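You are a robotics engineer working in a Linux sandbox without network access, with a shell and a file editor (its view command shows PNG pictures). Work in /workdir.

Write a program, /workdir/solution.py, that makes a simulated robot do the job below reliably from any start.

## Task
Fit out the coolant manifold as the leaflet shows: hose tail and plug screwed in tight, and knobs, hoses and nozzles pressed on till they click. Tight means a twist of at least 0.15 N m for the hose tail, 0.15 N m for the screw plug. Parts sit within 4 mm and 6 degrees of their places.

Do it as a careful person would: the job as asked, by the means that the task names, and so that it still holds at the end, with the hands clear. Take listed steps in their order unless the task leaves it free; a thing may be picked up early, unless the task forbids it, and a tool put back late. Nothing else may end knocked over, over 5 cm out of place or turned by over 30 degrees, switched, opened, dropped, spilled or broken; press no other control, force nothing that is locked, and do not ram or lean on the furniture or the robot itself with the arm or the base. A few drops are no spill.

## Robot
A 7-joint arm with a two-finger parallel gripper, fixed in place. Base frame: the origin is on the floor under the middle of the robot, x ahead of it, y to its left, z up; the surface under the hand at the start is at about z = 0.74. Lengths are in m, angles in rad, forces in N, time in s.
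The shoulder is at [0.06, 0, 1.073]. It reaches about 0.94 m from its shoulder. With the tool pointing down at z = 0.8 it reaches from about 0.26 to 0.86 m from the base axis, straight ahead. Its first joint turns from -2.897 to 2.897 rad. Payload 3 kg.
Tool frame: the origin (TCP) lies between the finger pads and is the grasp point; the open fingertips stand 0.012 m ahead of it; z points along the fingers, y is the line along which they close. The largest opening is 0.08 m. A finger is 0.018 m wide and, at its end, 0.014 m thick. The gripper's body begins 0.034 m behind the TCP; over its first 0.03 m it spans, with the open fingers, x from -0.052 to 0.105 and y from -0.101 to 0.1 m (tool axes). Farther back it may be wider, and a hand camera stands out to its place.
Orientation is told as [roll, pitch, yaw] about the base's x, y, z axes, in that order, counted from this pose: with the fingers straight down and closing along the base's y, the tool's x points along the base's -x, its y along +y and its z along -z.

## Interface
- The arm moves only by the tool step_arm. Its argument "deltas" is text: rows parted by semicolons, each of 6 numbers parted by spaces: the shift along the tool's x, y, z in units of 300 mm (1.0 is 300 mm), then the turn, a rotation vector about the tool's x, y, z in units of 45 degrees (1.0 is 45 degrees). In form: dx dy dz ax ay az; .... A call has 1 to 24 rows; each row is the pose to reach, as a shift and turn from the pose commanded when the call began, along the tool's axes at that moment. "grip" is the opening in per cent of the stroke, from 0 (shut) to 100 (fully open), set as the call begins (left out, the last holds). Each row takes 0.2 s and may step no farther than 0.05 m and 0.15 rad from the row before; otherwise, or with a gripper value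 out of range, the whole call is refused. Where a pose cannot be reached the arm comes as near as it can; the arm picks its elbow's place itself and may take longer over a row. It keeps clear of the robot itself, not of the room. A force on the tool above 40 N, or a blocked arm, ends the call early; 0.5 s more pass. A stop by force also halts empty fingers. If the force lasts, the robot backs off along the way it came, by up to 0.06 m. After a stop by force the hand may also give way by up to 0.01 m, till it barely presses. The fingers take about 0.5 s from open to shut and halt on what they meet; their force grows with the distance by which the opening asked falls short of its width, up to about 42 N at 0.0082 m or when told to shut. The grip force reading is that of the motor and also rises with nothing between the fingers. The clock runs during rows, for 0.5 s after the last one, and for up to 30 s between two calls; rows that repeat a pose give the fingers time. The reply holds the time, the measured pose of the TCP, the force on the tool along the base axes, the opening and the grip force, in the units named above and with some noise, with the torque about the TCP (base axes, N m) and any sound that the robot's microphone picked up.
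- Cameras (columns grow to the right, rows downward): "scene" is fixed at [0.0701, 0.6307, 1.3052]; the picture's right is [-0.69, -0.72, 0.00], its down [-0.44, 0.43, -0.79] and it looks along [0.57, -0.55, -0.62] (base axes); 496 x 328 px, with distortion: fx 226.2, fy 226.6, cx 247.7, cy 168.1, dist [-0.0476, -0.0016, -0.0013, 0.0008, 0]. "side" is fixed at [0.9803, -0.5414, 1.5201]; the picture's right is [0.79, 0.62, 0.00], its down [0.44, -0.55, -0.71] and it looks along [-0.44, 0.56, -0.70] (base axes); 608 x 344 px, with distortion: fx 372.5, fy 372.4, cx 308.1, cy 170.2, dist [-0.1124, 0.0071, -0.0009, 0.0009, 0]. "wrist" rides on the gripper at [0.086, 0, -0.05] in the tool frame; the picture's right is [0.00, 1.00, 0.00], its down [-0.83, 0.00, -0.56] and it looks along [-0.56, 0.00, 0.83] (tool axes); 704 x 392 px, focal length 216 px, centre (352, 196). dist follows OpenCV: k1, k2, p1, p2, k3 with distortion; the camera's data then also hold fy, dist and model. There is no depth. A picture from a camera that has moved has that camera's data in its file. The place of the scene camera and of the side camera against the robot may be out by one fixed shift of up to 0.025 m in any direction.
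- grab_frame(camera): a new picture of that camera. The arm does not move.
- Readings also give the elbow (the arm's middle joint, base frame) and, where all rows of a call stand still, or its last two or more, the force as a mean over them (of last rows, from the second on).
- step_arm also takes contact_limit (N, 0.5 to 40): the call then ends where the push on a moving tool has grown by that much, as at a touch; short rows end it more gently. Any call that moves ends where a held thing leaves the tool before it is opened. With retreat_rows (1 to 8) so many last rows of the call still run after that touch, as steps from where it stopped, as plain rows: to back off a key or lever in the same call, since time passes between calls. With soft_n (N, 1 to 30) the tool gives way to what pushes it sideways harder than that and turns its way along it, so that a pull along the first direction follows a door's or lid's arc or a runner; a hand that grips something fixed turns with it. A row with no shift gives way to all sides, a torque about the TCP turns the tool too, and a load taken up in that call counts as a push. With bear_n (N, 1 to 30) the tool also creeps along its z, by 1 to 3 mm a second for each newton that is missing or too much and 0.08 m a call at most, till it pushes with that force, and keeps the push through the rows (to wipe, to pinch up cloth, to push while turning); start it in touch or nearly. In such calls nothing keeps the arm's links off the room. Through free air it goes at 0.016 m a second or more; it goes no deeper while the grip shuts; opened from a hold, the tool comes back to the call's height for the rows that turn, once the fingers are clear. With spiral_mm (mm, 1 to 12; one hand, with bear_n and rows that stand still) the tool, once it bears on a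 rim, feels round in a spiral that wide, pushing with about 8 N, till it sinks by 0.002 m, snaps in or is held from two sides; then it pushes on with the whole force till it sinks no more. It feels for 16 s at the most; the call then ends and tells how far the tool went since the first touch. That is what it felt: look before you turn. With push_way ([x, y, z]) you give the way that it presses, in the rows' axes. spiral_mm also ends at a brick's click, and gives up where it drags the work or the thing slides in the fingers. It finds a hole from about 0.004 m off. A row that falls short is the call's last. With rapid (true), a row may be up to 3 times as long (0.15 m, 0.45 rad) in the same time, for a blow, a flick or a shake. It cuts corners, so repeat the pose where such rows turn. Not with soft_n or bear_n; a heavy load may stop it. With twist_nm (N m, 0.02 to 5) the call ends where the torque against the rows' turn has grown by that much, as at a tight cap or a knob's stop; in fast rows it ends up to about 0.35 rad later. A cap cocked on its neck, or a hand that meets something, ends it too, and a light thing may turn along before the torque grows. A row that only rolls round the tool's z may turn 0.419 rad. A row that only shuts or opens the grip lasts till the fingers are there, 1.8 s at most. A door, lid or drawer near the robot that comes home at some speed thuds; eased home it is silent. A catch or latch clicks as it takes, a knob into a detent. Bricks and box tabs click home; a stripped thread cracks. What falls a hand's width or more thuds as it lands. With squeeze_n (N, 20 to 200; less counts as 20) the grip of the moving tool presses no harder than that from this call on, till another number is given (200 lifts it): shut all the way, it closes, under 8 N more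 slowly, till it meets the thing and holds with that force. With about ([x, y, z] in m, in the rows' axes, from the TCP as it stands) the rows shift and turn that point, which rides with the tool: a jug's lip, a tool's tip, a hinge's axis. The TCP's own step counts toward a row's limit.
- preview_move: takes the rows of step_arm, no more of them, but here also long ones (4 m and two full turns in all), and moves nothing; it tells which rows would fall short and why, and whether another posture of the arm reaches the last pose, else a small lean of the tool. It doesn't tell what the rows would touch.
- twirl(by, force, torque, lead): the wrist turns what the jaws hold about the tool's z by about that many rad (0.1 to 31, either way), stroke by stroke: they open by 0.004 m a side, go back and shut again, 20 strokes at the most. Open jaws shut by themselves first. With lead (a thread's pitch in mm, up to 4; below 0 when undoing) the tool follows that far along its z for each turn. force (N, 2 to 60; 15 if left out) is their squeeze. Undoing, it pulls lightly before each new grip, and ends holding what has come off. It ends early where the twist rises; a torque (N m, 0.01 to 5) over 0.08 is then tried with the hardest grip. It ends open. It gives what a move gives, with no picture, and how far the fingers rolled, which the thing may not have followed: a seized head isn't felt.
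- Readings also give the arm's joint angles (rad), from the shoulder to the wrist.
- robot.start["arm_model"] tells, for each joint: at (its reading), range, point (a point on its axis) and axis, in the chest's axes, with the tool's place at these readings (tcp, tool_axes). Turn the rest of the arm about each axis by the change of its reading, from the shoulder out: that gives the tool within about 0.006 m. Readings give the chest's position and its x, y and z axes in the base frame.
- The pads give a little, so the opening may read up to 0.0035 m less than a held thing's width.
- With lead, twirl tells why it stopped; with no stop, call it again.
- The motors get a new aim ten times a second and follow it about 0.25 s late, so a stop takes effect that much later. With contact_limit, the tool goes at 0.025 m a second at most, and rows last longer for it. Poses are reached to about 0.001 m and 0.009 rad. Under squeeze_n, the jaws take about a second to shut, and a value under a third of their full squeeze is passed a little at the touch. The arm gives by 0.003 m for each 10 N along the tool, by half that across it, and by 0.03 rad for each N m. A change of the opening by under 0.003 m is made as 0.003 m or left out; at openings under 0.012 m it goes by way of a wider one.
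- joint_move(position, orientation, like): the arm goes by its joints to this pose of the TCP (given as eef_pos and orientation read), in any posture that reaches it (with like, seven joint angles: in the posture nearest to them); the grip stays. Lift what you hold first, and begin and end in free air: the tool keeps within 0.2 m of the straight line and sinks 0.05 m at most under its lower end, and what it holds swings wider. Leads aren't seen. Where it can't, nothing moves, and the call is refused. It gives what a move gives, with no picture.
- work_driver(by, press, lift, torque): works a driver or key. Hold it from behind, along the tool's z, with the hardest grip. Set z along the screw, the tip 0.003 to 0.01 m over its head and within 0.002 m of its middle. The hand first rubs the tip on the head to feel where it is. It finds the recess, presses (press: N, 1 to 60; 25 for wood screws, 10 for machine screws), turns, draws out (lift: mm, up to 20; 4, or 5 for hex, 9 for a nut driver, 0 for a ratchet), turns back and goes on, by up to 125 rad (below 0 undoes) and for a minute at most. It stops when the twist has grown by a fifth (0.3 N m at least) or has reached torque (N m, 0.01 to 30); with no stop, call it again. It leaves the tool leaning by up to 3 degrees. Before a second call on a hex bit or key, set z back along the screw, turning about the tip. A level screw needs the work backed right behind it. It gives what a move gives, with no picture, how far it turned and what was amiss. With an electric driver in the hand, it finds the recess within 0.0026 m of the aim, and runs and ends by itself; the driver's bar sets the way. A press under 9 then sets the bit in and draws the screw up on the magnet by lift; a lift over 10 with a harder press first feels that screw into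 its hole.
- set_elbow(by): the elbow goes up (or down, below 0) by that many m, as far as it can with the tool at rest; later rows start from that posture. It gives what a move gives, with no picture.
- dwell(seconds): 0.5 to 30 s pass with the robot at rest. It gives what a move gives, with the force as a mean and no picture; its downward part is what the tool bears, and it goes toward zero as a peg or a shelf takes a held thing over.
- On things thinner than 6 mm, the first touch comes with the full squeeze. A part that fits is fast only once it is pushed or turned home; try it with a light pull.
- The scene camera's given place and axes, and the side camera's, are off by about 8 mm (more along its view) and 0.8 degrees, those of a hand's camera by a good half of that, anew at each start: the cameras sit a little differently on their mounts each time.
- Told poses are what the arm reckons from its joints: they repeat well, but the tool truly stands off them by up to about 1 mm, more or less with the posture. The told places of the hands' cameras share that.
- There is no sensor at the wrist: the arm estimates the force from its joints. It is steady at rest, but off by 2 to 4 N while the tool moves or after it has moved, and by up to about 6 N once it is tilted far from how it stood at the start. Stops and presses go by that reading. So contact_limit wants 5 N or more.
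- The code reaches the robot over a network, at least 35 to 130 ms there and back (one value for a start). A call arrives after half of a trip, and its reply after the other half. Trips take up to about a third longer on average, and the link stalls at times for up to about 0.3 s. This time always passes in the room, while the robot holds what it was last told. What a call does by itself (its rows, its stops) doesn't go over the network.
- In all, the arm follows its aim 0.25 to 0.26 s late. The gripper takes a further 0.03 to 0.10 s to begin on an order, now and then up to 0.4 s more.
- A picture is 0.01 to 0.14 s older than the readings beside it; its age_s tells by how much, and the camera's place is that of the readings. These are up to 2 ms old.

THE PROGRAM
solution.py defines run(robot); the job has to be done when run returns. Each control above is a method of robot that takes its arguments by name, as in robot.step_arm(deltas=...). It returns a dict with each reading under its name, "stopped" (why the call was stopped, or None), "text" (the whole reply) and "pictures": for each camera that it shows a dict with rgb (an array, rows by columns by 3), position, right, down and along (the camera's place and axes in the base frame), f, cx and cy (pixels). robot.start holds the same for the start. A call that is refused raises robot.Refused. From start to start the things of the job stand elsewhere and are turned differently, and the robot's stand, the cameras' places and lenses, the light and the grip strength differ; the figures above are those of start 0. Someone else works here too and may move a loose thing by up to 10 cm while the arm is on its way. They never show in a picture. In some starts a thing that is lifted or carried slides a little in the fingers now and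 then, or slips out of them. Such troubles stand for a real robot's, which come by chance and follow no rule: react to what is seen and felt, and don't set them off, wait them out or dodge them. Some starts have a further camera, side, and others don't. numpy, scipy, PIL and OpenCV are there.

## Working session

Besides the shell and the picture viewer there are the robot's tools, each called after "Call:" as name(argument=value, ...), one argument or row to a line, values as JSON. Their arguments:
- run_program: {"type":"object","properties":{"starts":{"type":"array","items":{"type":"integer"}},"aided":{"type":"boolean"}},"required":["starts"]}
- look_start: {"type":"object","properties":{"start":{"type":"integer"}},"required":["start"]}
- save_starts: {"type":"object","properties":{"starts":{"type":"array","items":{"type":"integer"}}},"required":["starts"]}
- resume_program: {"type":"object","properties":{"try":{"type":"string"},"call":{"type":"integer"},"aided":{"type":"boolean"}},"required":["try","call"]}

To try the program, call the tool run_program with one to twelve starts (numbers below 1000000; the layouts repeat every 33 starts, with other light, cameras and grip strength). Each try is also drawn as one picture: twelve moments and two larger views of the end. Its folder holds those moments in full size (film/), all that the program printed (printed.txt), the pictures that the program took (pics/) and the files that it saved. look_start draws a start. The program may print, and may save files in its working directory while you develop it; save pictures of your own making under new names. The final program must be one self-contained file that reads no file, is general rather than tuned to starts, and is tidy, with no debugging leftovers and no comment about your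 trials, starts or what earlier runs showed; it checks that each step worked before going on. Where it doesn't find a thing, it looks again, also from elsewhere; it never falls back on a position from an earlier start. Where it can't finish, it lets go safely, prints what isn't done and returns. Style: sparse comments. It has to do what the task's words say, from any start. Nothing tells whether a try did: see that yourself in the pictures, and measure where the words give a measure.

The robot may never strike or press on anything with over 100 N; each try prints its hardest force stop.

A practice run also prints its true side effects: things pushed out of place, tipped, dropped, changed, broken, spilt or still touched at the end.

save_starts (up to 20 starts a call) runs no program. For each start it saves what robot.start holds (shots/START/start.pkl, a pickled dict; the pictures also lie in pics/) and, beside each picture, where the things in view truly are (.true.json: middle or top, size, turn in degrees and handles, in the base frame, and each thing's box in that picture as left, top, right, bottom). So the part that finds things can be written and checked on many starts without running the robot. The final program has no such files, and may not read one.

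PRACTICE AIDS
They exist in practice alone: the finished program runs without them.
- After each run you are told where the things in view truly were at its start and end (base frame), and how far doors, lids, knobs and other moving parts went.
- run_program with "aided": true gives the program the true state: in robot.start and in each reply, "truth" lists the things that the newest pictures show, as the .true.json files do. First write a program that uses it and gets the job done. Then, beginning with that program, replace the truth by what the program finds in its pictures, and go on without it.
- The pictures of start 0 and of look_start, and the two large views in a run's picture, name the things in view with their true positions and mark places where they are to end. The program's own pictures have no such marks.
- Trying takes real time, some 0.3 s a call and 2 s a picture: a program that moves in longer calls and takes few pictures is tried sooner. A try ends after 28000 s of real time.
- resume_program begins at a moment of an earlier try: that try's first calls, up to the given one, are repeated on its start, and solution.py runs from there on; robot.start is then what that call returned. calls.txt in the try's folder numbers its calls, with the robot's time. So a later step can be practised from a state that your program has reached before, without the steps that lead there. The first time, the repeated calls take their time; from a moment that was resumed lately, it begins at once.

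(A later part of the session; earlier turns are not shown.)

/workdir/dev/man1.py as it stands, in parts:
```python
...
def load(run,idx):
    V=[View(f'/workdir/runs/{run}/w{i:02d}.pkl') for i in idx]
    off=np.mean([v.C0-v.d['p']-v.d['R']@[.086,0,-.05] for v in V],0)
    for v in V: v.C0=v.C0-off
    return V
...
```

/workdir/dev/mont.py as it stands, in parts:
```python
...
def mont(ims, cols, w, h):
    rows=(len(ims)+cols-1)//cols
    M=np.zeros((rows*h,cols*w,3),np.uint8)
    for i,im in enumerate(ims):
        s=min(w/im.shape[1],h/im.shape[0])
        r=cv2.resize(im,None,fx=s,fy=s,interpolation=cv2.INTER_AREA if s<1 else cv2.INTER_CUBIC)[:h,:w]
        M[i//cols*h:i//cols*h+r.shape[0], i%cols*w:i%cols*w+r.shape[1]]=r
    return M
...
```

View /workdir/start0/pics/000_wrist.png

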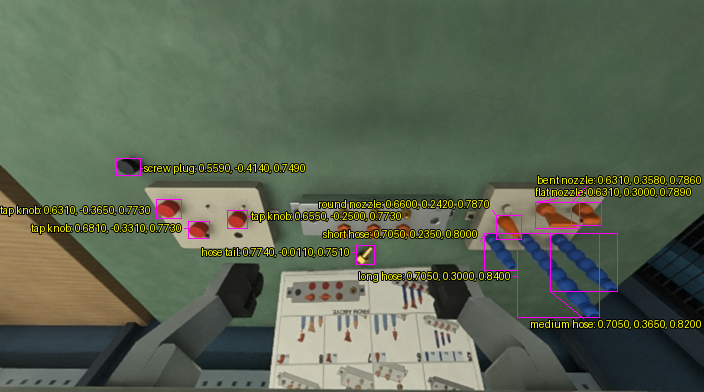

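View /workdir/start0/pics/000_scene.png

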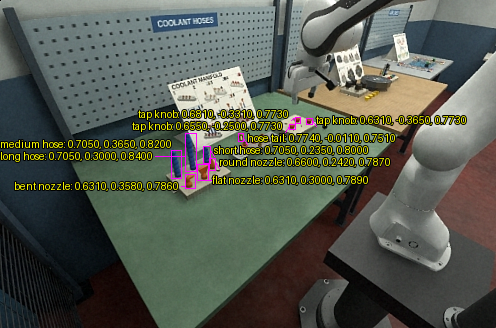

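```bash
cd /workdir; ls shots/1 shots/1/pics; cat dev/summ.py; cat dev/prof.py; cat dev/mont.py; python3 - <<'E'
import pickle
d=pickle.load(open('shots/1/start.pkl','rb'))
for k,v in d.items():
    if k not in('pictures',): print(k, v if k!='text' else '')
print({c:{k:v for k,v in p.items() if k!='rgb'} for c,p in d['pictures'].items()})
E
```

```text
shots/1:
pics
start.pkl

shots/1/pics:
000_scene.json
000_scene.png
000_scene.true.json
000_side.json
000_side.png
000_side.true.json
000_wrist.json
000_wrist.png
000_wrist.true.json
import pickle, json, glob, numpy as np, cv2
for s in range(20):
    d=pickle.load(open(f'shots/{s}/start.pkl','rb'))
    th={}
    for f in glob.glob(f'shots/{s}/pics/*.true.json'):
        for t in json.load(open(f))['things']:
            th[(t['name'],tuple(t['centre']))]=t
    print('==',s,d['eef_pos'],d['orientation'],{c:(p['rgb'].shape[:2],p['f'], np.round(p['position'],2).tolist()) for c,p in d['pictures'].items()})
    for k in sorted(th):
        t=th[k]; print('   ',t['name'],t['centre'],t['size'],t['yaw'],t['tilt'],t['foot_top_z'], 'r=%.2f'%np.hypot(t['centre'][0]-.06,t['centre'][1]))
import sys; sys.path.insert(0,'/workdir/dev')
from man1 import *
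def getv(run,i):
    V=load(run,range(45)) if run not in _c else _c[run]
    _c[run]=V; h=pickle.load(open(f'/workdir/dev/man_{run}.pkl','rb'))['h']; V[i].set(h); return V[i]
_c={}
def rect(v,o,ax,z0,z1,w,sc=8,u=None):
    o=np.array(o);ax=np.array(ax,float)
    if u is None: u=np.cross(o-v.C,ax); u/=np.linalg.norm(u)
    zz=np.arange(z1*sc,z0*sc,-1)/sc; xx=np.arange(-w*sc,w*sc)/sc
    P=o+(zz[:,None,None]*ax+xx[None,:,None]*np.array(u))/1000
    im=cv2.remap(np.clip(v.img*1.4,0,255),v.proj(P).astype(np.float32),None,cv2.INTER_CUBIC).clip(0,255).astype(np.uint8)[:,:,::-1].copy()
    for z in range(z0,z1):
        if z%5==0:
            y=(z1-z)*sc; im[min(y,len(im)-1),::4]=(255,255,255)
            if z%10==0: cv2.putText(im,str(z),(0,y),0,.4,(0,255,255))
    for x in range(-w,w):
        if x%5==0: im[::4,(x+w)*sc]=(255,255,255)
    return im
if __name__=='__main__':
    r='005_start0'; Z=[0,0,1]
    ims=[rect(getv(r,22),[.7054,.3005,.764],Z,95,160,18),rect(getv(r,19),[.7054,.3005,.764],Z,40,105,18),rect(getv(r,20),[.7054,.3655,.764],Z,-5,60,18),rect(getv(r,21),[.66,.2425,.764],Z,-5,60,18),
      rect(getv(r,19),[.6314,.3005,.764],Z,-5,60,28),rect(getv(r,20),[.6314,.3655,.764],Z,-5,55,32),rect(getv(r,34),[.6314,-.3645,.764],Z,-8,30,20),rect(getv(r,35),[.5594,-.4135,.74],Z,-8,30,20),rect(getv('005_start5',35),[.5454,-.361,.74],Z,-8,30,20),rect(getv(r,30),[.6314,.3005,.764],Z,-5,55,20)]
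    sheet(ims,'/workdir/dev/a.png')
import pickle, numpy as np, cv2, sys
def mont(ims, cols, w, h):
    rows=(len(ims)+cols-1)//cols
    M=np.zeros((rows*h,cols*w,3),np.uint8)
    for i,im in enumerate(ims):
        s=min(w/im.shape[1],h/im.shape[0])
        r=cv2.resize(im,None,fx=s,fy=s,interpolation=cv2.INTER_AREA if s<1 else cv2.INTER_CUBIC)[:h,:w]
        M[i//cols*h:i//cols*h+r.shape[0], i%cols*w:i%cols*w+r.shape[1]]=r
    return M
if __name__=='__main__':
  for cam in ['wrist','scene']:
    for part in range(2):
        ims=[]
        for s in range(part*10,part*10+10):
            d=pickle.load(open(f'shots/{s}/start.pkl','rb'))
            im=d['pictures'][cam]['rgb'][:,:,::-1].copy()
            cv2.putText(im,str(s),(5,25),0,0.9,(0,255,255),2)
            ims.append(im)
        cv2.imwrite(f'dev/m_{cam}{part}.png',mont(ims,3,640,380))
stopped None
text 
time_s 0.0
eef_pos [0.3794, 0.412, 1.0633]
orientation [0.002, -0.002, -0.002]
ft_force [0.0, 0.0, 0.0]
ft_torque [0.0, 0.0, 0.0]
finger_gap 0.08
grip_force 0.0
joint angles [0.902, -0.07, 0.009, 2.173, 0.0, 1.037, 0.913]
elbow [0.0969, 0.0479, 1.394]
chest position [0.0, -0.0001, 1.0729]
chest axes [[1.0, -0.0002, 0.0], [0.0002, 1.0, 0.0], [0.0, 0.0, 1.0]]
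arm_model {'at': [0.90303, -0.06981, 0.00855, 2.17311, 0.00035, 1.03603, 0.91228], 'range': [[-2.86234, 2.86234], [-1.72788, 1.72788], [-2.86234, 2.86234], [0.10472, 3.03687], [-2.86234, 2.86234], [-0.57596, 3.12414], [-3.64774, 2.07694]], 'point': [[0.06, 0.0, 0.0], [0.06, 0.0, 0.0], [0.0464, -0.0173, 0.3152], [0.0968, 0.0478, 0.321], [0.3251, 0.3423, 0.1971], [0.3251, 0.3423, 0.1971], [0.3792, 0.4121, 0.0903]], 'axis': [[0.0, 0.0, 1.0], [-0.7852, 0.6192, 0.0], [-0.0432, -0.0548, 0.9976], [-0.7905, 0.6125, -0.0006], [0.5279, 0.6808, -0.5077], [-0.7904, 0.6126, -0.0002], [0.0015, 0.0016, -1.0]], 'slides': [False, False, False, False, False, False, False], 'tcp': [0.3793, 0.4122, -0.0097], 'tool_axes': [[-1.0, 0.0009, -0.0015], [0.0009, 1.0, 0.0016], [0.0015, 0.0016, -1.0]]}
{'scene': {'position': array([ 0.4139, -0.4805,  1.4608]), 'right': array([ 0.8146, -0.5801,  0.    ]), 'down': array([-0.4285, -0.6017, -0.674 ]), 'along': array([ 0.391 ,  0.549 , -0.7387]), 'f': 233.5, 'cx': 247.7, 'cy': 168.1, 'fy': 234.0, 'dist': array([-0.0476, -0.0016, -0.0013,  0.0008,  0.    ]), 'model': 'radial', 'age_s': 0.101}, 'wrist': {'position': array([0.2931, 0.4106, 1.114 ]), 'right': array([5.e-04, 1.e+00, 3.e-03]), 'down': array([ 0.8258, -0.002 ,  0.564 ]), 'along': array([ 0.564 ,  0.0021, -0.8258]), 'f': 216.0, 'cx': 352.0, 'cy': 196.0, 'age_s': 0.117}, 'side': {'position': array([-0.0235,  0.7774,  1.6456]), 'right': array([-0.4432, -0.8964,  0.    ]), 'down': array([-0.7466,  0.3691, -0.5536]), 'along': array([ 0.4962, -0.2453, -0.8328]), 'f': 320.9, 'cx': 308.1, 'cy': 170.2, 'fy': 320.9, 'dist': array([-0.1124,  0.0071, -0.0009,  0.0009,  0.    ]), 'model': 'radial', 'age_s': 0.087}}
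```

```bash
cd /workdir; python3 - <<'E'
import pickle, json, glob, numpy as np
for s in range(20):
    d=pickle.load(open(f'shots/{s}/start.pkl','rb'))
    T={}
    for f in glob.glob(f'shots/{s}/pics/*.true.json'):
        for t in json.load(open(f))['things']:
            T[(t['name'],tuple(t['centre']))]=t
    print('==',s,d['eef_pos'],d['orientation'],list(d['pictures']))
    print('  '+'; '.join(f"{k[0].split()[0][:5]}{k[0].split()[1][0]} {t['centre'][0]:.3f},{t['centre'][1]:.3f},{t['centre'][2]:.3f} y{t['yaw']:.0f} t{t['tilt']}" for k,t in sorted(T.items())))
E
```

```text
== 0 [0.4835, -0.0423, 1.0223] [0.0, -0.001, 0.002] ['scene', 'wrist', 'side']
  bentn 0.631,0.358,0.786 y-90 t0; flatn 0.631,0.300,0.789 y-90 t0; hoset 0.774,-0.011,0.751 y-126 t102; longh 0.705,0.300,0.840 y-90 t0; mediuh 0.705,0.365,0.820 y-90 t0; roundn 0.660,0.242,0.787 y-101 t0; screwp 0.559,-0.414,0.749 y88 t0; shorth 0.705,0.235,0.800 y-90 t0; tapk 0.631,-0.365,0.773 y-90 t0; tapk 0.655,-0.250,0.773 y-91 t0; tapk 0.681,-0.331,0.773 y-89 t0
== 1 [0.3794, 0.412, 1.0633] [0.002, -0.002, -0.002] ['scene', 'wrist', 'side']
  bentn 0.193,0.770,0.786 y-45 t0; flatn 0.234,0.729,0.789 y-45 t0; hoset 0.821,0.192,0.751 y-72 t102; longh 0.287,0.782,0.840 y-45 t0; mediuh 0.241,0.828,0.820 y-45 t0; roundn 0.280,0.683,0.787 y-45 t0; screwp 0.591,0.534,0.749 y148 t0; shorth 0.333,0.736,0.800 y-45 t0; tapk 0.645,0.360,0.773 y-55 t0; tapk 0.681,0.318,0.773 y-48 t0; tapk 0.704,0.258,0.773 y-45 t0
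== 2 [0.4851, 0.273, 1.0866] [0.0, 0.0, 0.0] ['scene', 'wrist', 'side']
  bentn 0.631,0.458,0.786 y-90 t0; flatn 0.631,0.400,0.789 y-90 t0; hoset 0.780,-0.142,0.751 y-97 t102; longh 0.705,0.400,0.840 y-90 t0; mediuh 0.705,0.465,0.820 y-90 t0; roundn 0.657,0.339,0.787 y-84 t0; screwp 0.573,-0.192,0.749 y149 t0; shorth 0.705,0.335,0.800 y-90 t0; tapk 0.631,-0.265,0.773 y-90 t0; tapk 0.659,-0.146,0.773 y-83 t0; tapk 0.683,-0.240,0.773 y-78 t0
== 3 [0.357, 0.3284, 1.0633] [0.0, 0.0, 0.0] ['scene', 'wrist', 'side']
  bentn 0.299,0.664,0.786 y-45 t0; flatn 0.340,0.623,0.789 y-45 t0; hoset 0.820,0.074,0.751 y-150 t102; longh 0.393,0.676,0.840 y-45 t0; mediuh 0.347,0.722,0.820 y-45 t0; roundn 0.386,0.577,0.787 y-45 t0; screwp 0.511,0.328,0.749 y178 t0; shorth 0.439,0.630,0.800 y-45 t0; tapk 0.775,0.302,0.773 y-48 t0; tapk 0.781,0.207,0.773 y-67 t0; tapk 0.828,0.179,0.773 y-49 t0
== 4 [0.3442, 0.3326, 1.097] [0.0, 0.0, 0.0] ['scene', 'wrist', 'side']
  bentn 0.264,0.770,0.786 y-45 t0; flatn 0.305,0.729,0.789 y-45 t0; hoset 0.448,0.459,0.751 y-3 t102; longh 0.358,0.782,0.840 y-45 t0; mediuh 0.312,0.828,0.820 y-45 t0; roundn 0.359,0.708,0.787 y-51 t0; screwp 0.636,0.534,0.749 y-14 t0; shorth 0.404,0.736,0.800 y-45 t0; tapk 0.708,0.349,0.773 y-44 t0; tapk 0.729,0.304,0.773 y-45 t0; tapk 0.775,0.337,0.773 y-44 t0
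== 5 [0.5442, -0.0512, 1.0907] [0.0, 0.0, 0.0] ['scene', 'wrist', 'side']
  bentn 0.631,0.358,0.786 y-90 t0; flatn 0.631,0.300,0.789 y-90 t0; hoset 0.726,-0.068,0.751 y130 t102; longh 0.705,0.300,0.840 y-90 t0; mediuh 0.705,0.365,0.820 y-90 t0; roundn 0.650,0.234,0.787 y-91 t0; screwp 0.546,-0.361,0.749 y-61 t180; shorth 0.705,0.235,0.800 y-90 t0; tapk 0.631,-0.365,0.773 y-90 t0; tapk 0.689,-0.339,0.773 y-78 t0; tapk 0.692,-0.262,0.773 y-112 t0
== 6 [0.4011, 0.0793, 1.0855] [0.0, 0.0, 0.0] ['scene', 'wrist', 'side']
  bentn 0.263,0.770,0.786 y-45 t0; flatn 0.304,0.729,0.789 y-45 t0; hoset 0.464,0.463,0.751 y27 t102; longh 0.357,0.782,0.840 y-45 t0; mediuh 0.311,0.828,0.820 y-45 t0; roundn 0.350,0.683,0.787 y-45 t0; screwp 0.621,0.339,0.749 y111 t0; shorth 0.403,0.736,0.800 y-45 t0; tapk 0.718,0.322,0.773 y-44 t0; tapk 0.753,0.371,0.773 y-30 t0; tapk 0.783,0.310,0.773 y-45 t0
== 7 [0.2568, 0.3963, 1.0553] [0.0, 0.0, 0.0] ['scene', 'wrist', 'side']
  bentn 0.264,0.699,0.786 y-45 t0; flatn 0.305,0.658,0.789 y-45 t0; hoset 0.855,0.160,0.751 y83 t102; longh 0.358,0.711,0.840 y-45 t0; mediuh 0.312,0.757,0.820 y-45 t0; roundn 0.363,0.634,0.787 y-63 t0; screwp 0.716,0.423,0.749 y171 t0; shorth 0.404,0.665,0.800 y-45 t0; tapk 0.698,0.296,0.773 y-48 t0; tapk 0.747,0.252,0.773 y-29 t0; tapk 0.786,0.211,0.773 y-54 t0
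== 8 [0.2366, 0.3474, 1.0054] [0.0, 0.0, 0.0] ['scene', 'wrist', 'side']
  bentn 0.299,0.664,0.786 y-45 t0; flatn 0.340,0.623,0.789 y-45 t0; hoset 0.733,0.365,0.751 y143 t102; longh 0.393,0.676,0.840 y-45 t0; mediuh 0.347,0.722,0.820 y-45 t0; roundn 0.393,0.605,0.787 y-43 t0; screwp 0.656,0.273,0.749 y155 t0; shorth 0.439,0.630,0.800 y-45 t0; tapk 0.769,0.262,0.773 y-58 t0; tapk 0.792,0.181,0.773 y-52 t0; tapk 0.815,0.233,0.773 y-31 t0
== 9 [0.4162, 0.0039, 1.0493] [0.0, 0.004, 0.0] ['scene', 'wrist', 'side']
  bentn 0.264,0.699,0.786 y-45 t0; flatn 0.305,0.658,0.789 y-45 t0; hoset 0.513,0.403,0.751 y-151 t102; longh 0.358,0.711,0.840 y-45 t0; mediuh 0.312,0.757,0.820 y-45 t0; roundn 0.366,0.630,0.787 y-51 t0; screwp 0.675,0.394,0.749 y-54 t0; shorth 0.404,0.665,0.800 y-45 t0; tapk 0.705,0.289,0.773 y-51 t0; tapk 0.745,0.223,0.773 y-49 t0; tapk 0.775,0.188,0.773 y-45 t0
== 10 [0.4421, -0.2637, 1.0236] [0.002, 0.0, 0.0] ['scene', 'wrist', 'side']
  bentn 0.631,0.258,0.786 y-90 t0; flatn 0.631,0.200,0.789 y-90 t0; hoset 0.583,-0.162,0.751 y-144 t102; longh 0.705,0.200,0.840 y-90 t0; mediuh 0.705,0.265,0.820 y-90 t0; roundn 0.646,0.148,0.787 y-96 t0; screwp 0.687,-0.282,0.749 y63 t0; shorth 0.705,0.135,0.800 y-90 t0; tapk 0.645,-0.409,0.773 y-89 t0; tapk 0.647,-0.459,0.773 y-86 t0; tapk 0.655,-0.341,0.773 y-91 t0
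== 11 [0.4003, 0.0899, 1.0862] [0.0, 0.0, 0.0] ['scene', 'wrist', 'side']
  bentn 0.228,0.734,0.786 y-45 t0; flatn 0.269,0.693,0.789 y-45 t0; hoset 0.531,0.370,0.751 y4 t102; longh 0.322,0.746,0.840 y-45 t0; mediuh 0.276,0.792,0.820 y-45 t0; roundn 0.325,0.672,0.787 y-53 t0; screwp 0.762,0.400,0.749 y76 t0; shorth 0.368,0.700,0.800 y-45 t0; tapk 0.679,0.324,0.773 y-42 t0; tapk 0.739,0.223,0.773 y-45 t0; tapk 0.750,0.288,0.773 y-39 t0
== 12 [0.3699, -0.1616, 1.0723] [0.002, 0.002, 0.0] ['scene', 'wrist', 'side']
  bentn 0.631,0.358,0.786 y-90 t0; flatn 0.631,0.300,0.789 y-90 t0; hoset 0.776,-0.303,0.751 y24 t102; longh 0.705,0.300,0.840 y-90 t0; mediuh 0.705,0.365,0.820 y-90 t0; roundn 0.631,0.235,0.787 y-90 t0; screwp 0.744,-0.180,0.749 y-27 t0; shorth 0.705,0.235,0.800 y-90 t0; tapk 0.639,-0.273,0.773 y-86 t0; tapk 0.688,-0.273,0.773 y-84 t0; tapk 0.700,-0.350,0.773 y-100 t0
== 13 [0.4954, -0.0035, 1.0604] [0.0, 0.0, 0.0] ['scene', 'wrist', 'side']
  bentn 0.263,0.699,0.786 y-45 t0; flatn 0.304,0.658,0.789 y-45 t0; hoset 0.880,0.162,0.751 y108 t102; longh 0.357,0.711,0.840 y-45 t0; mediuh 0.311,0.757,0.820 y-45 t0; roundn 0.358,0.634,0.787 y-45 t0; screwp 0.659,0.351,0.749 y-175 t0; shorth 0.403,0.665,0.800 y-45 t0; tapk 0.692,0.261,0.773 y-42 t0; tapk 0.742,0.222,0.773 y-50 t0; tapk 0.775,0.188,0.773 y-45 t0
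== 14 [0.4136, 0.2145, 1.0969] [0.0, 0.0, 0.0] ['scene', 'wrist', 'side']
  bentn 0.299,0.664,0.786 y-45 t0; flatn 0.340,0.623,0.789 y-45 t0; hoset 0.872,0.297,0.751 y31 t102; longh 0.393,0.676,0.840 y-45 t0; mediuh 0.347,0.722,0.820 y-45 t0; roundn 0.386,0.577,0.787 y-45 t0; screwp 0.924,0.129,0.749 y169 t180; shorth 0.439,0.630,0.800 y-45 t0; tapk 0.745,0.249,0.773 y-60 t0; tapk 0.764,0.197,0.773 y-45 t0; tapk 0.834,0.228,0.773 y-31 t0
== 15 [0.4386, 0.0406, 1.0237] [0.0, 0.0, -0.002] ['scene', 'wrist', 'side']
  bentn 0.264,0.699,0.786 y-45 t0; flatn 0.305,0.658,0.789 y-45 t0; hoset 0.851,0.339,0.751 y134 t102; longh 0.358,0.711,0.840 y-45 t0; mediuh 0.312,0.757,0.820 y-45 t0; roundn 0.367,0.638,0.787 y-50 t0; screwp 0.588,0.302,0.749 y-56 t0; shorth 0.404,0.665,0.800 y-45 t0; tapk 0.757,0.302,0.773 y-27 t0; tapk 0.778,0.204,0.773 y-34 t0; tapk 0.807,0.255,0.773 y-43 t0
== 16 [0.2598, 0.4767, 1.0134] [0.0, 0.0, 0.0] ['scene', 'wrist', 'side']
  bentn 0.334,0.628,0.786 y-45 t0; flatn 0.375,0.587,0.789 y-45 t0; hoset 0.750,0.361,0.751 y144 t102; longh 0.428,0.640,0.840 y-45 t0; mediuh 0.382,0.686,0.820 y-45 t0; roundn 0.443,0.567,0.787 y-48 t0; screwp 0.708,0.114,0.749 y-90 t0; shorth 0.474,0.594,0.800 y-45 t0; tapk 0.805,0.256,0.773 y-41 t0; tapk 0.844,0.153,0.773 y-50 t0; tapk 0.862,0.207,0.773 y-48 t0
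== 17 [0.4295, 0.1747, 1.0403] [0.0, 0.0, 0.0] ['scene', 'wrist', 'side']
  bentn 0.631,0.308,0.786 y-90 t0; flatn 0.631,0.250,0.789 y-90 t0; hoset 0.714,-0.200,0.751 y108 t102; longh 0.705,0.250,0.840 y-90 t0; mediuh 0.705,0.315,0.820 y-90 t0; roundn 0.660,0.190,0.787 y-103 t0; screwp 0.627,-0.509,0.749 y68 t0; shorth 0.705,0.185,0.800 y-90 t0; tapk 0.631,-0.415,0.773 y-90 t0; tapk 0.654,-0.300,0.773 y-66 t0; tapk 0.672,-0.362,0.773 y-106 t0
== 18 [0.3767, 0.4139, 1.0449] [0.0, 0.0, 0.0] ['scene', 'wrist', 'side']Traceback (most recent call last):
  File "<stdin>", line 9, in <module>
  File "<stdin>", line 9, in <genexpr>
IndexError: list index out of range
```

```bash
cd /workdir; python3 - <<'E'
import pickle, json, glob, numpy as np
for s in (18,19):
    for f in glob.glob(f'shots/{s}/pics/*.true.json'):
        print(s,f,[(t['name'],t['centre'],t['yaw'],t['tilt']) for t in json.load(open(f))['things']])
E
cat runs/005_start0/*.json | head -c 600; ls runs/005_start0 | head -20; cat solution.py | head -80
```

```text
18 shots/18/pics/000_wrist.true.json [('hose tail', [0.745, 0.138, 0.751], 54.0, 102), ('screw plug', [0.562, 0.299, 0.749], 171.0, 0), ('tap knob', [0.723, 0.338, 0.773], -29.0, 0), ('tap knob', [0.678, 0.283, 0.773], -46.0, 0), ('tap knob', [0.782, 0.277, 0.773], -66.0, 0), ('short hose', [0.368, 0.7, 0.8], -45.0, 0), ('medium hose', [0.276, 0.792, 0.82], -45.0, 0), ('long hose', [0.322, 0.746, 0.84], -45.0, 0), ('round nozzle', [0.313, 0.667, 0.787], -42.0, 0), ('flat nozzle', [0.269, 0.693, 0.789], -45.0, 0), ('bent nozzle', [0.228, 0.734, 0.786], -45.0, 0), ('leaflet', [0.72, 0.563, 0.873], -45.0, 0)]
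18 shots/18/pics/000_side.true.json [('hose tail', [0.745, 0.138, 0.751], 54.0, 102), ('screw plug', [0.562, 0.299, 0.749], 171.0, 0), ('tap knob', [0.723, 0.338, 0.773], -29.0, 0), ('tap knob', [0.678, 0.283, 0.773], -46.0, 0), ('tap knob', [0.782, 0.277, 0.773], -66.0, 0), ('short hose', [0.368, 0.7, 0.8], -45.0, 0), ('medium hose', [0.276, 0.792, 0.82], -45.0, 0), ('long hose', [0.322, 0.746, 0.84], -45.0, 0), ('round nozzle', [0.313, 0.667, 0.787], -42.0, 0), ('flat nozzle', [0.269, 0.693, 0.789], -45.0, 0), ('bent nozzle', [0.228, 0.734, 0.786], -45.0, 0), ('leaflet', [0.72, 0.563, 0.873], -45.0, 0)]
18 shots/18/pics/000_scene.true.json [('hose tail', [0.745, 0.138, 0.751], 54.0, 102), ('screw plug', [0.562, 0.299, 0.749], 171.0, 0), ('tap knob', [0.723, 0.338, 0.773], -29.0, 0), ('tap knob', [0.678, 0.283, 0.773], -46.0, 0), ('tap knob', [0.782, 0.277, 0.773], -66.0, 0), ('short hose', [0.368, 0.7, 0.8], -45.0, 0), ('medium hose', [0.276, 0.792, 0.82], -45.0, 0), ('long hose', [0.322, 0.746, 0.84], -45.0, 0), ('round nozzle', [0.313, 0.667, 0.787], -42.0, 0), ('flat nozzle', [0.269, 0.693, 0.789], -45.0, 0), ('bent nozzle', [0.228, 0.734, 0.786], -45.0, 0), ('leaflet', [0.72, 0.563, 0.873], -45.0, 0)]
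19 shots/19/pics/000_wrist.true.json [('hose tail', [0.61, -0.215, 0.751], 19.0, 102), ('screw plug', [0.762, -0.374, 0.749], 69.0, 0), ('tap knob', [0.705, -0.316, 0.773], -102.0, 0), ('tap knob', [0.691, -0.38, 0.773], -90.0, 0), ('tap knob', [0.643, -0.402, 0.773], -86.0, 0), ('short hose', [0.705, 0.185, 0.8], -90.0, 0), ('medium hose', [0.705, 0.315, 0.82], -90.0, 0), ('long hose', [0.705, 0.25, 0.84], -90.0, 0), ('round nozzle', [0.649, 0.197, 0.787], -91.0, 0), ('flat nozzle', [0.631, 0.25, 0.789], -90.0, 0), ('bent nozzle', [0.631, 0.308, 0.786], -90.0, 0)]
19 shots/19/pics/000_side.true.json [('hose tail', [0.61, -0.215, 0.751], 19.0, 102), ('screw plug', [0.762, -0.374, 0.749], 69.0, 0), ('tap knob', [0.705, -0.316, 0.773], -102.0, 0), ('tap knob', [0.691, -0.38, 0.773], -90.0, 0), ('tap knob', [0.643, -0.402, 0.773], -86.0, 0), ('short hose', [0.705, 0.185, 0.8], -90.0, 0), ('medium hose', [0.705, 0.315, 0.82], -90.0, 0), ('long hose', [0.705, 0.25, 0.84], -90.0, 0), ('round nozzle', [0.649, 0.197, 0.787], -91.0, 0), ('flat nozzle', [0.631, 0.25, 0.789], -90.0, 0), ('bent nozzle', [0.631, 0.308, 0.786], -90.0, 0)]
19 shots/19/pics/000_scene.true.json [('hose tail', [0.61, -0.215, 0.751], 19.0, 102), ('screw plug', [0.762, -0.374, 0.749], 69.0, 0), ('tap knob', [0.705, -0.316, 0.773], -102.0, 0), ('tap knob', [0.691, -0.38, 0.773], -90.0, 0), ('tap knob', [0.643, -0.402, 0.773], -86.0, 0), ('short hose', [0.705, 0.185, 0.8], -90.0, 0), ('medium hose', [0.705, 0.315, 0.82], -90.0, 0), ('long hose', [0.705, 0.25, 0.84], -90.0, 0), ('round nozzle', [0.649, 0.197, 0.787], -91.0, 0), ('flat nozzle', [0.631, 0.25, 0.789], -90.0, 0), ('bent nozzle', [0.631, 0.308, 0.786], -90.0, 0)]
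calls.txt
f000.pkl
f000.png
f025.pkl
f025.png
f037.pkl
f037.png
f050.pkl
f050.png
f075.pkl
f075.png
f100.pkl
f100.png
film
film.png
pics
printed.txt
solution.py
w00.pkl
w00.png
import numpy as np, pickle, cv2
from scipy.spatial.transform import Rotation as Rot
R0 = np.diag([-1., 1., -1.])
def rpy(r, p, y): return Rot.from_euler('xyz', [r, p, y]).as_matrix() @ R0
class Arm:
    def __init__(s, robot):
        s.r = robot; s.take(robot.start); s.p, s.R = s.mp.copy(), s.mR.copy(); s.log=[]
    def take(s, o):
        s.o = o; s.mp = np.array(o['eef_pos']); s.mR = rpy(*o['orientation']); return o
    def go(s, p, R=None, step=0.04, astep=0.12, hold=0, **kw):
        p = np.array(p, float); R = s.R if R is None else R
        while True:
            s.p, s.R = s.mp.copy(), s.mR.copy()
            d = s.R.T @ (p - s.p); w = Rot.from_matrix(s.R.T @ R).as_rotvec()
            n = max(1, int(np.ceil(max(np.linalg.norm(d) / step, np.linalg.norm(w) / astep))))
            m = min(n, 24 - hold)
            rows = [np.r_[d * i / n / .3, w * i / n / (np.pi / 4)] for i in range(1, m + 1)]
            rows += [rows[-1]] * hold
            o = s.take(s.r.step_arm(deltas='; '.join(' '.join('%.6f' % v for v in r) for r in rows), **kw))
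            if o['stopped']:
                print('STOP', o['stopped']); s.p, s.R = s.mp.copy(), s.mR.copy(); return o
            s.p = s.p + s.R @ d * m / n; s.R = s.R @ Rot.from_rotvec(w * m / n).as_matrix()
            if m == n:
                if np.linalg.norm(s.mp-p)>0.002: print('SHORT', p, s.mp, o['text'][:300])
                s.p, s.R = p, R
                return o
    def shot(s, name, cam='wrist'):
        o = s.r.grab_frame(camera=cam)
        pickle.dump({'pic': o['pictures'][cam], 'p': s.mp, 'R': s.mR, 'truth': o.get('truth')}, open(name + '.pkl', 'wb'))
        cv2.imwrite(name + '.png', o['pictures'][cam]['rgb'][:, :, ::-1])
        return o
def say(tag, o):
    t = [l for l in o['text'].split('\n') if l.split(':')[0] not in ('time_s','eef_pos','orientation','ft_force','ft_torque','finger_gap','grip_force','joint angles','elbow','chest position','chest axes',"joints allow a turn about the tool's z of")]
    extra = {k: v for k, v in o.items() if k not in ('stopped','text','time_s','eef_pos','orientation','ft_force','ft_torque','finger_gap','grip_force','joint angles','elbow','chest position','chest axes',"joints allow a turn about the tool's z of",'truth','pictures')}
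    print(tag, o['time_s'], o['eef_pos'], o['orientation'], 'F', o['ft_force'], 'T', o['ft_torque'], 'gap', o['finger_gap'], o['grip_force'], extra or '', t or '')
    return o
def still(a, n, **kw):
    return a.take(a.r.step_arm(deltas='; '.join(['0 0 0 0 0 0'] * n), **kw))
def tr(a, name):
    o = a.r.grab_frame(camera='wrist')
    print('   truth', [(t['centre'], t['yaw'], t['tilt']) for t in o['truth'] if t['name'] == name])
import json
def run(robot):
    a = Arm(robot)
    M = np.array([.65864, .00049, .7721]); R = rpy(0,0,0)
    top = M+[.02,.055,.080]
    a.go([.66,0,.93]); a.go([.66,0,.93],R,grip=100)
    for x,y in [(-.065,0),(-.055,0),(-.045,0),(-.035,0),(-.025,0),(-.045,.03),(-.045,-.03),(-.04,.06),(-.04,-.06),(-.03,-.09),(.03,0),(.04,0),(.05,0),(.065,0),(.08,0),(.095,0),(.11,0),(.08,.025),(.08,.04),(.08,-.025),(.08,-.04),(.045,.04),(.045,-.04)]:
        Rr = rpy(0,0,np.pi/2) if 0 else R
        p = top - Rr@[x,y,0]
        a.go([p[0],p[1],.88],Rr); a.go([p[0],p[1],.825],Rr,hold=1)
        o=a.go([p[0],p[1],.788 if x>0.05 or x<-.04 and abs(y)<.04 else .795],Rr,step=.002,contact_limit=5)
        print('probe',x,y,round(top[2]-o['eef_pos'][2],4),bool(o['stopped']), o['ft_torque'])
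        a.go([p[0],p[1],.88],Rr)
    h=M+[0,-.112,.0145]
    a.go(h+[0,0,.09],R,grip=55); a.go(h,R,step=.02); a.go(h,R,hold=2)
    o=still(a,5,grip=0); say('grip',o); log=[]
    cur=np.zeros(6)
    def rec(o): log.append(dict(cmd=cur.tolist(),p=o['eef_pos'],o=o['orientation'],F=o['mean force'],T=o['ft_torque'],q=o['joint angles']))
    rec(o)
    for d in [(0,0,.004,0,0,0),(0,0,0,0,0,0),(.0015,0,0,0,0,0),(-.0015,0,0,0,0,0),(0,0,0,0,0,0),(0,.002,0,0,0,0),(0,-.002,0,0,0,0),(0,0,0,0,0,0),(0,0,.007,0,0,0),(.002,0,.007,0,0,0),(0,0,-.003,0,0,0),(0,0,0,0,0,0)]:
        r=(np.array(d)-cur); cur=np.array(d,float); row=' '.join('%.6f'%v for v in np.r_[r[:3]/.3,r[3:]/.785])
        o=a.take(robot.step_arm(deltas=';'.join([row]*6))); rec(o); print(log[-1], o['stopped'])
    json.dump(log,open('comp.json','w'))
    for tq in [.3,.45,.6,.8,1.1]:
        say('twirl %g'%tq, a.take(robot.twirl(by=1.5, force=20, torque=tq, lead=1.25))); tr(a,'screw plug')cat: 'runs/005_start0/*.json': No such file or directory
```

```bash
cd /workdir; python3 - <<'E'
import pickle, numpy as np, cv2, sys
sys.path.insert(0,'dev')
from mont import mont
# rectify the leaflet face from the scene camera, using a plane guess in the manifold frame
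import json,glob
ims=[]
for s in range(20):
    d=pickle.load(open(f'shots/{s}/start.pkl','rb'))
    T={}
    for f in glob.glob(f'shots/{s}/pics/*.true.json'):
        for t in json.load(open(f))['things']: T[t['name']]=t
    f=T['flat nozzle']; yaw=np.radians(f['yaw']+90); u=np.array([np.cos(yaw),np.sin(yaw),0]); v=np.array([-u[1],u[0],0])
    c=np.array(f['centre'])+u*.027-v*.3; c[2]=.74
    best=None
    for cam in ('scene','wrist'):
        p=d['pictures'][cam]
        a=np.linspace(.30,-.30,420); b=np.linspace(.30,-.02,224)
        P=c+u*.18+a[None,:,None]*v+b[:,None,None]*(u*.34+np.array([0,0,.94]))
        q=(P-p['position'])@np.array([p['right'],p['down'],p['along']]).T
        xy=q[...,:2]/q[...,2:]
        if 'dist' in p:
            r2=(xy**2).sum(-1,keepdims=True); xy=xy*(1+p['dist'][0]*r2+p['dist'][1]*r2**2)
        uv=(xy*p['f']+[p['cx'],p['cy']]).astype(np.float32)
        im=cv2.remap(p['rgb'][:,:,::-1].copy(),uv,None,cv2.INTER_CUBIC)
        cv2.putText(im,str(s),(5,15),0,.5,(0,255,255))
        ims.append(im)
cv2.imwrite('dev/a.png',mont(ims[1::2],4,420,224))
cv2.imwrite('dev/b.png',mont(ims[0::2],4,420,224))
E
```

```text
(no output)
```

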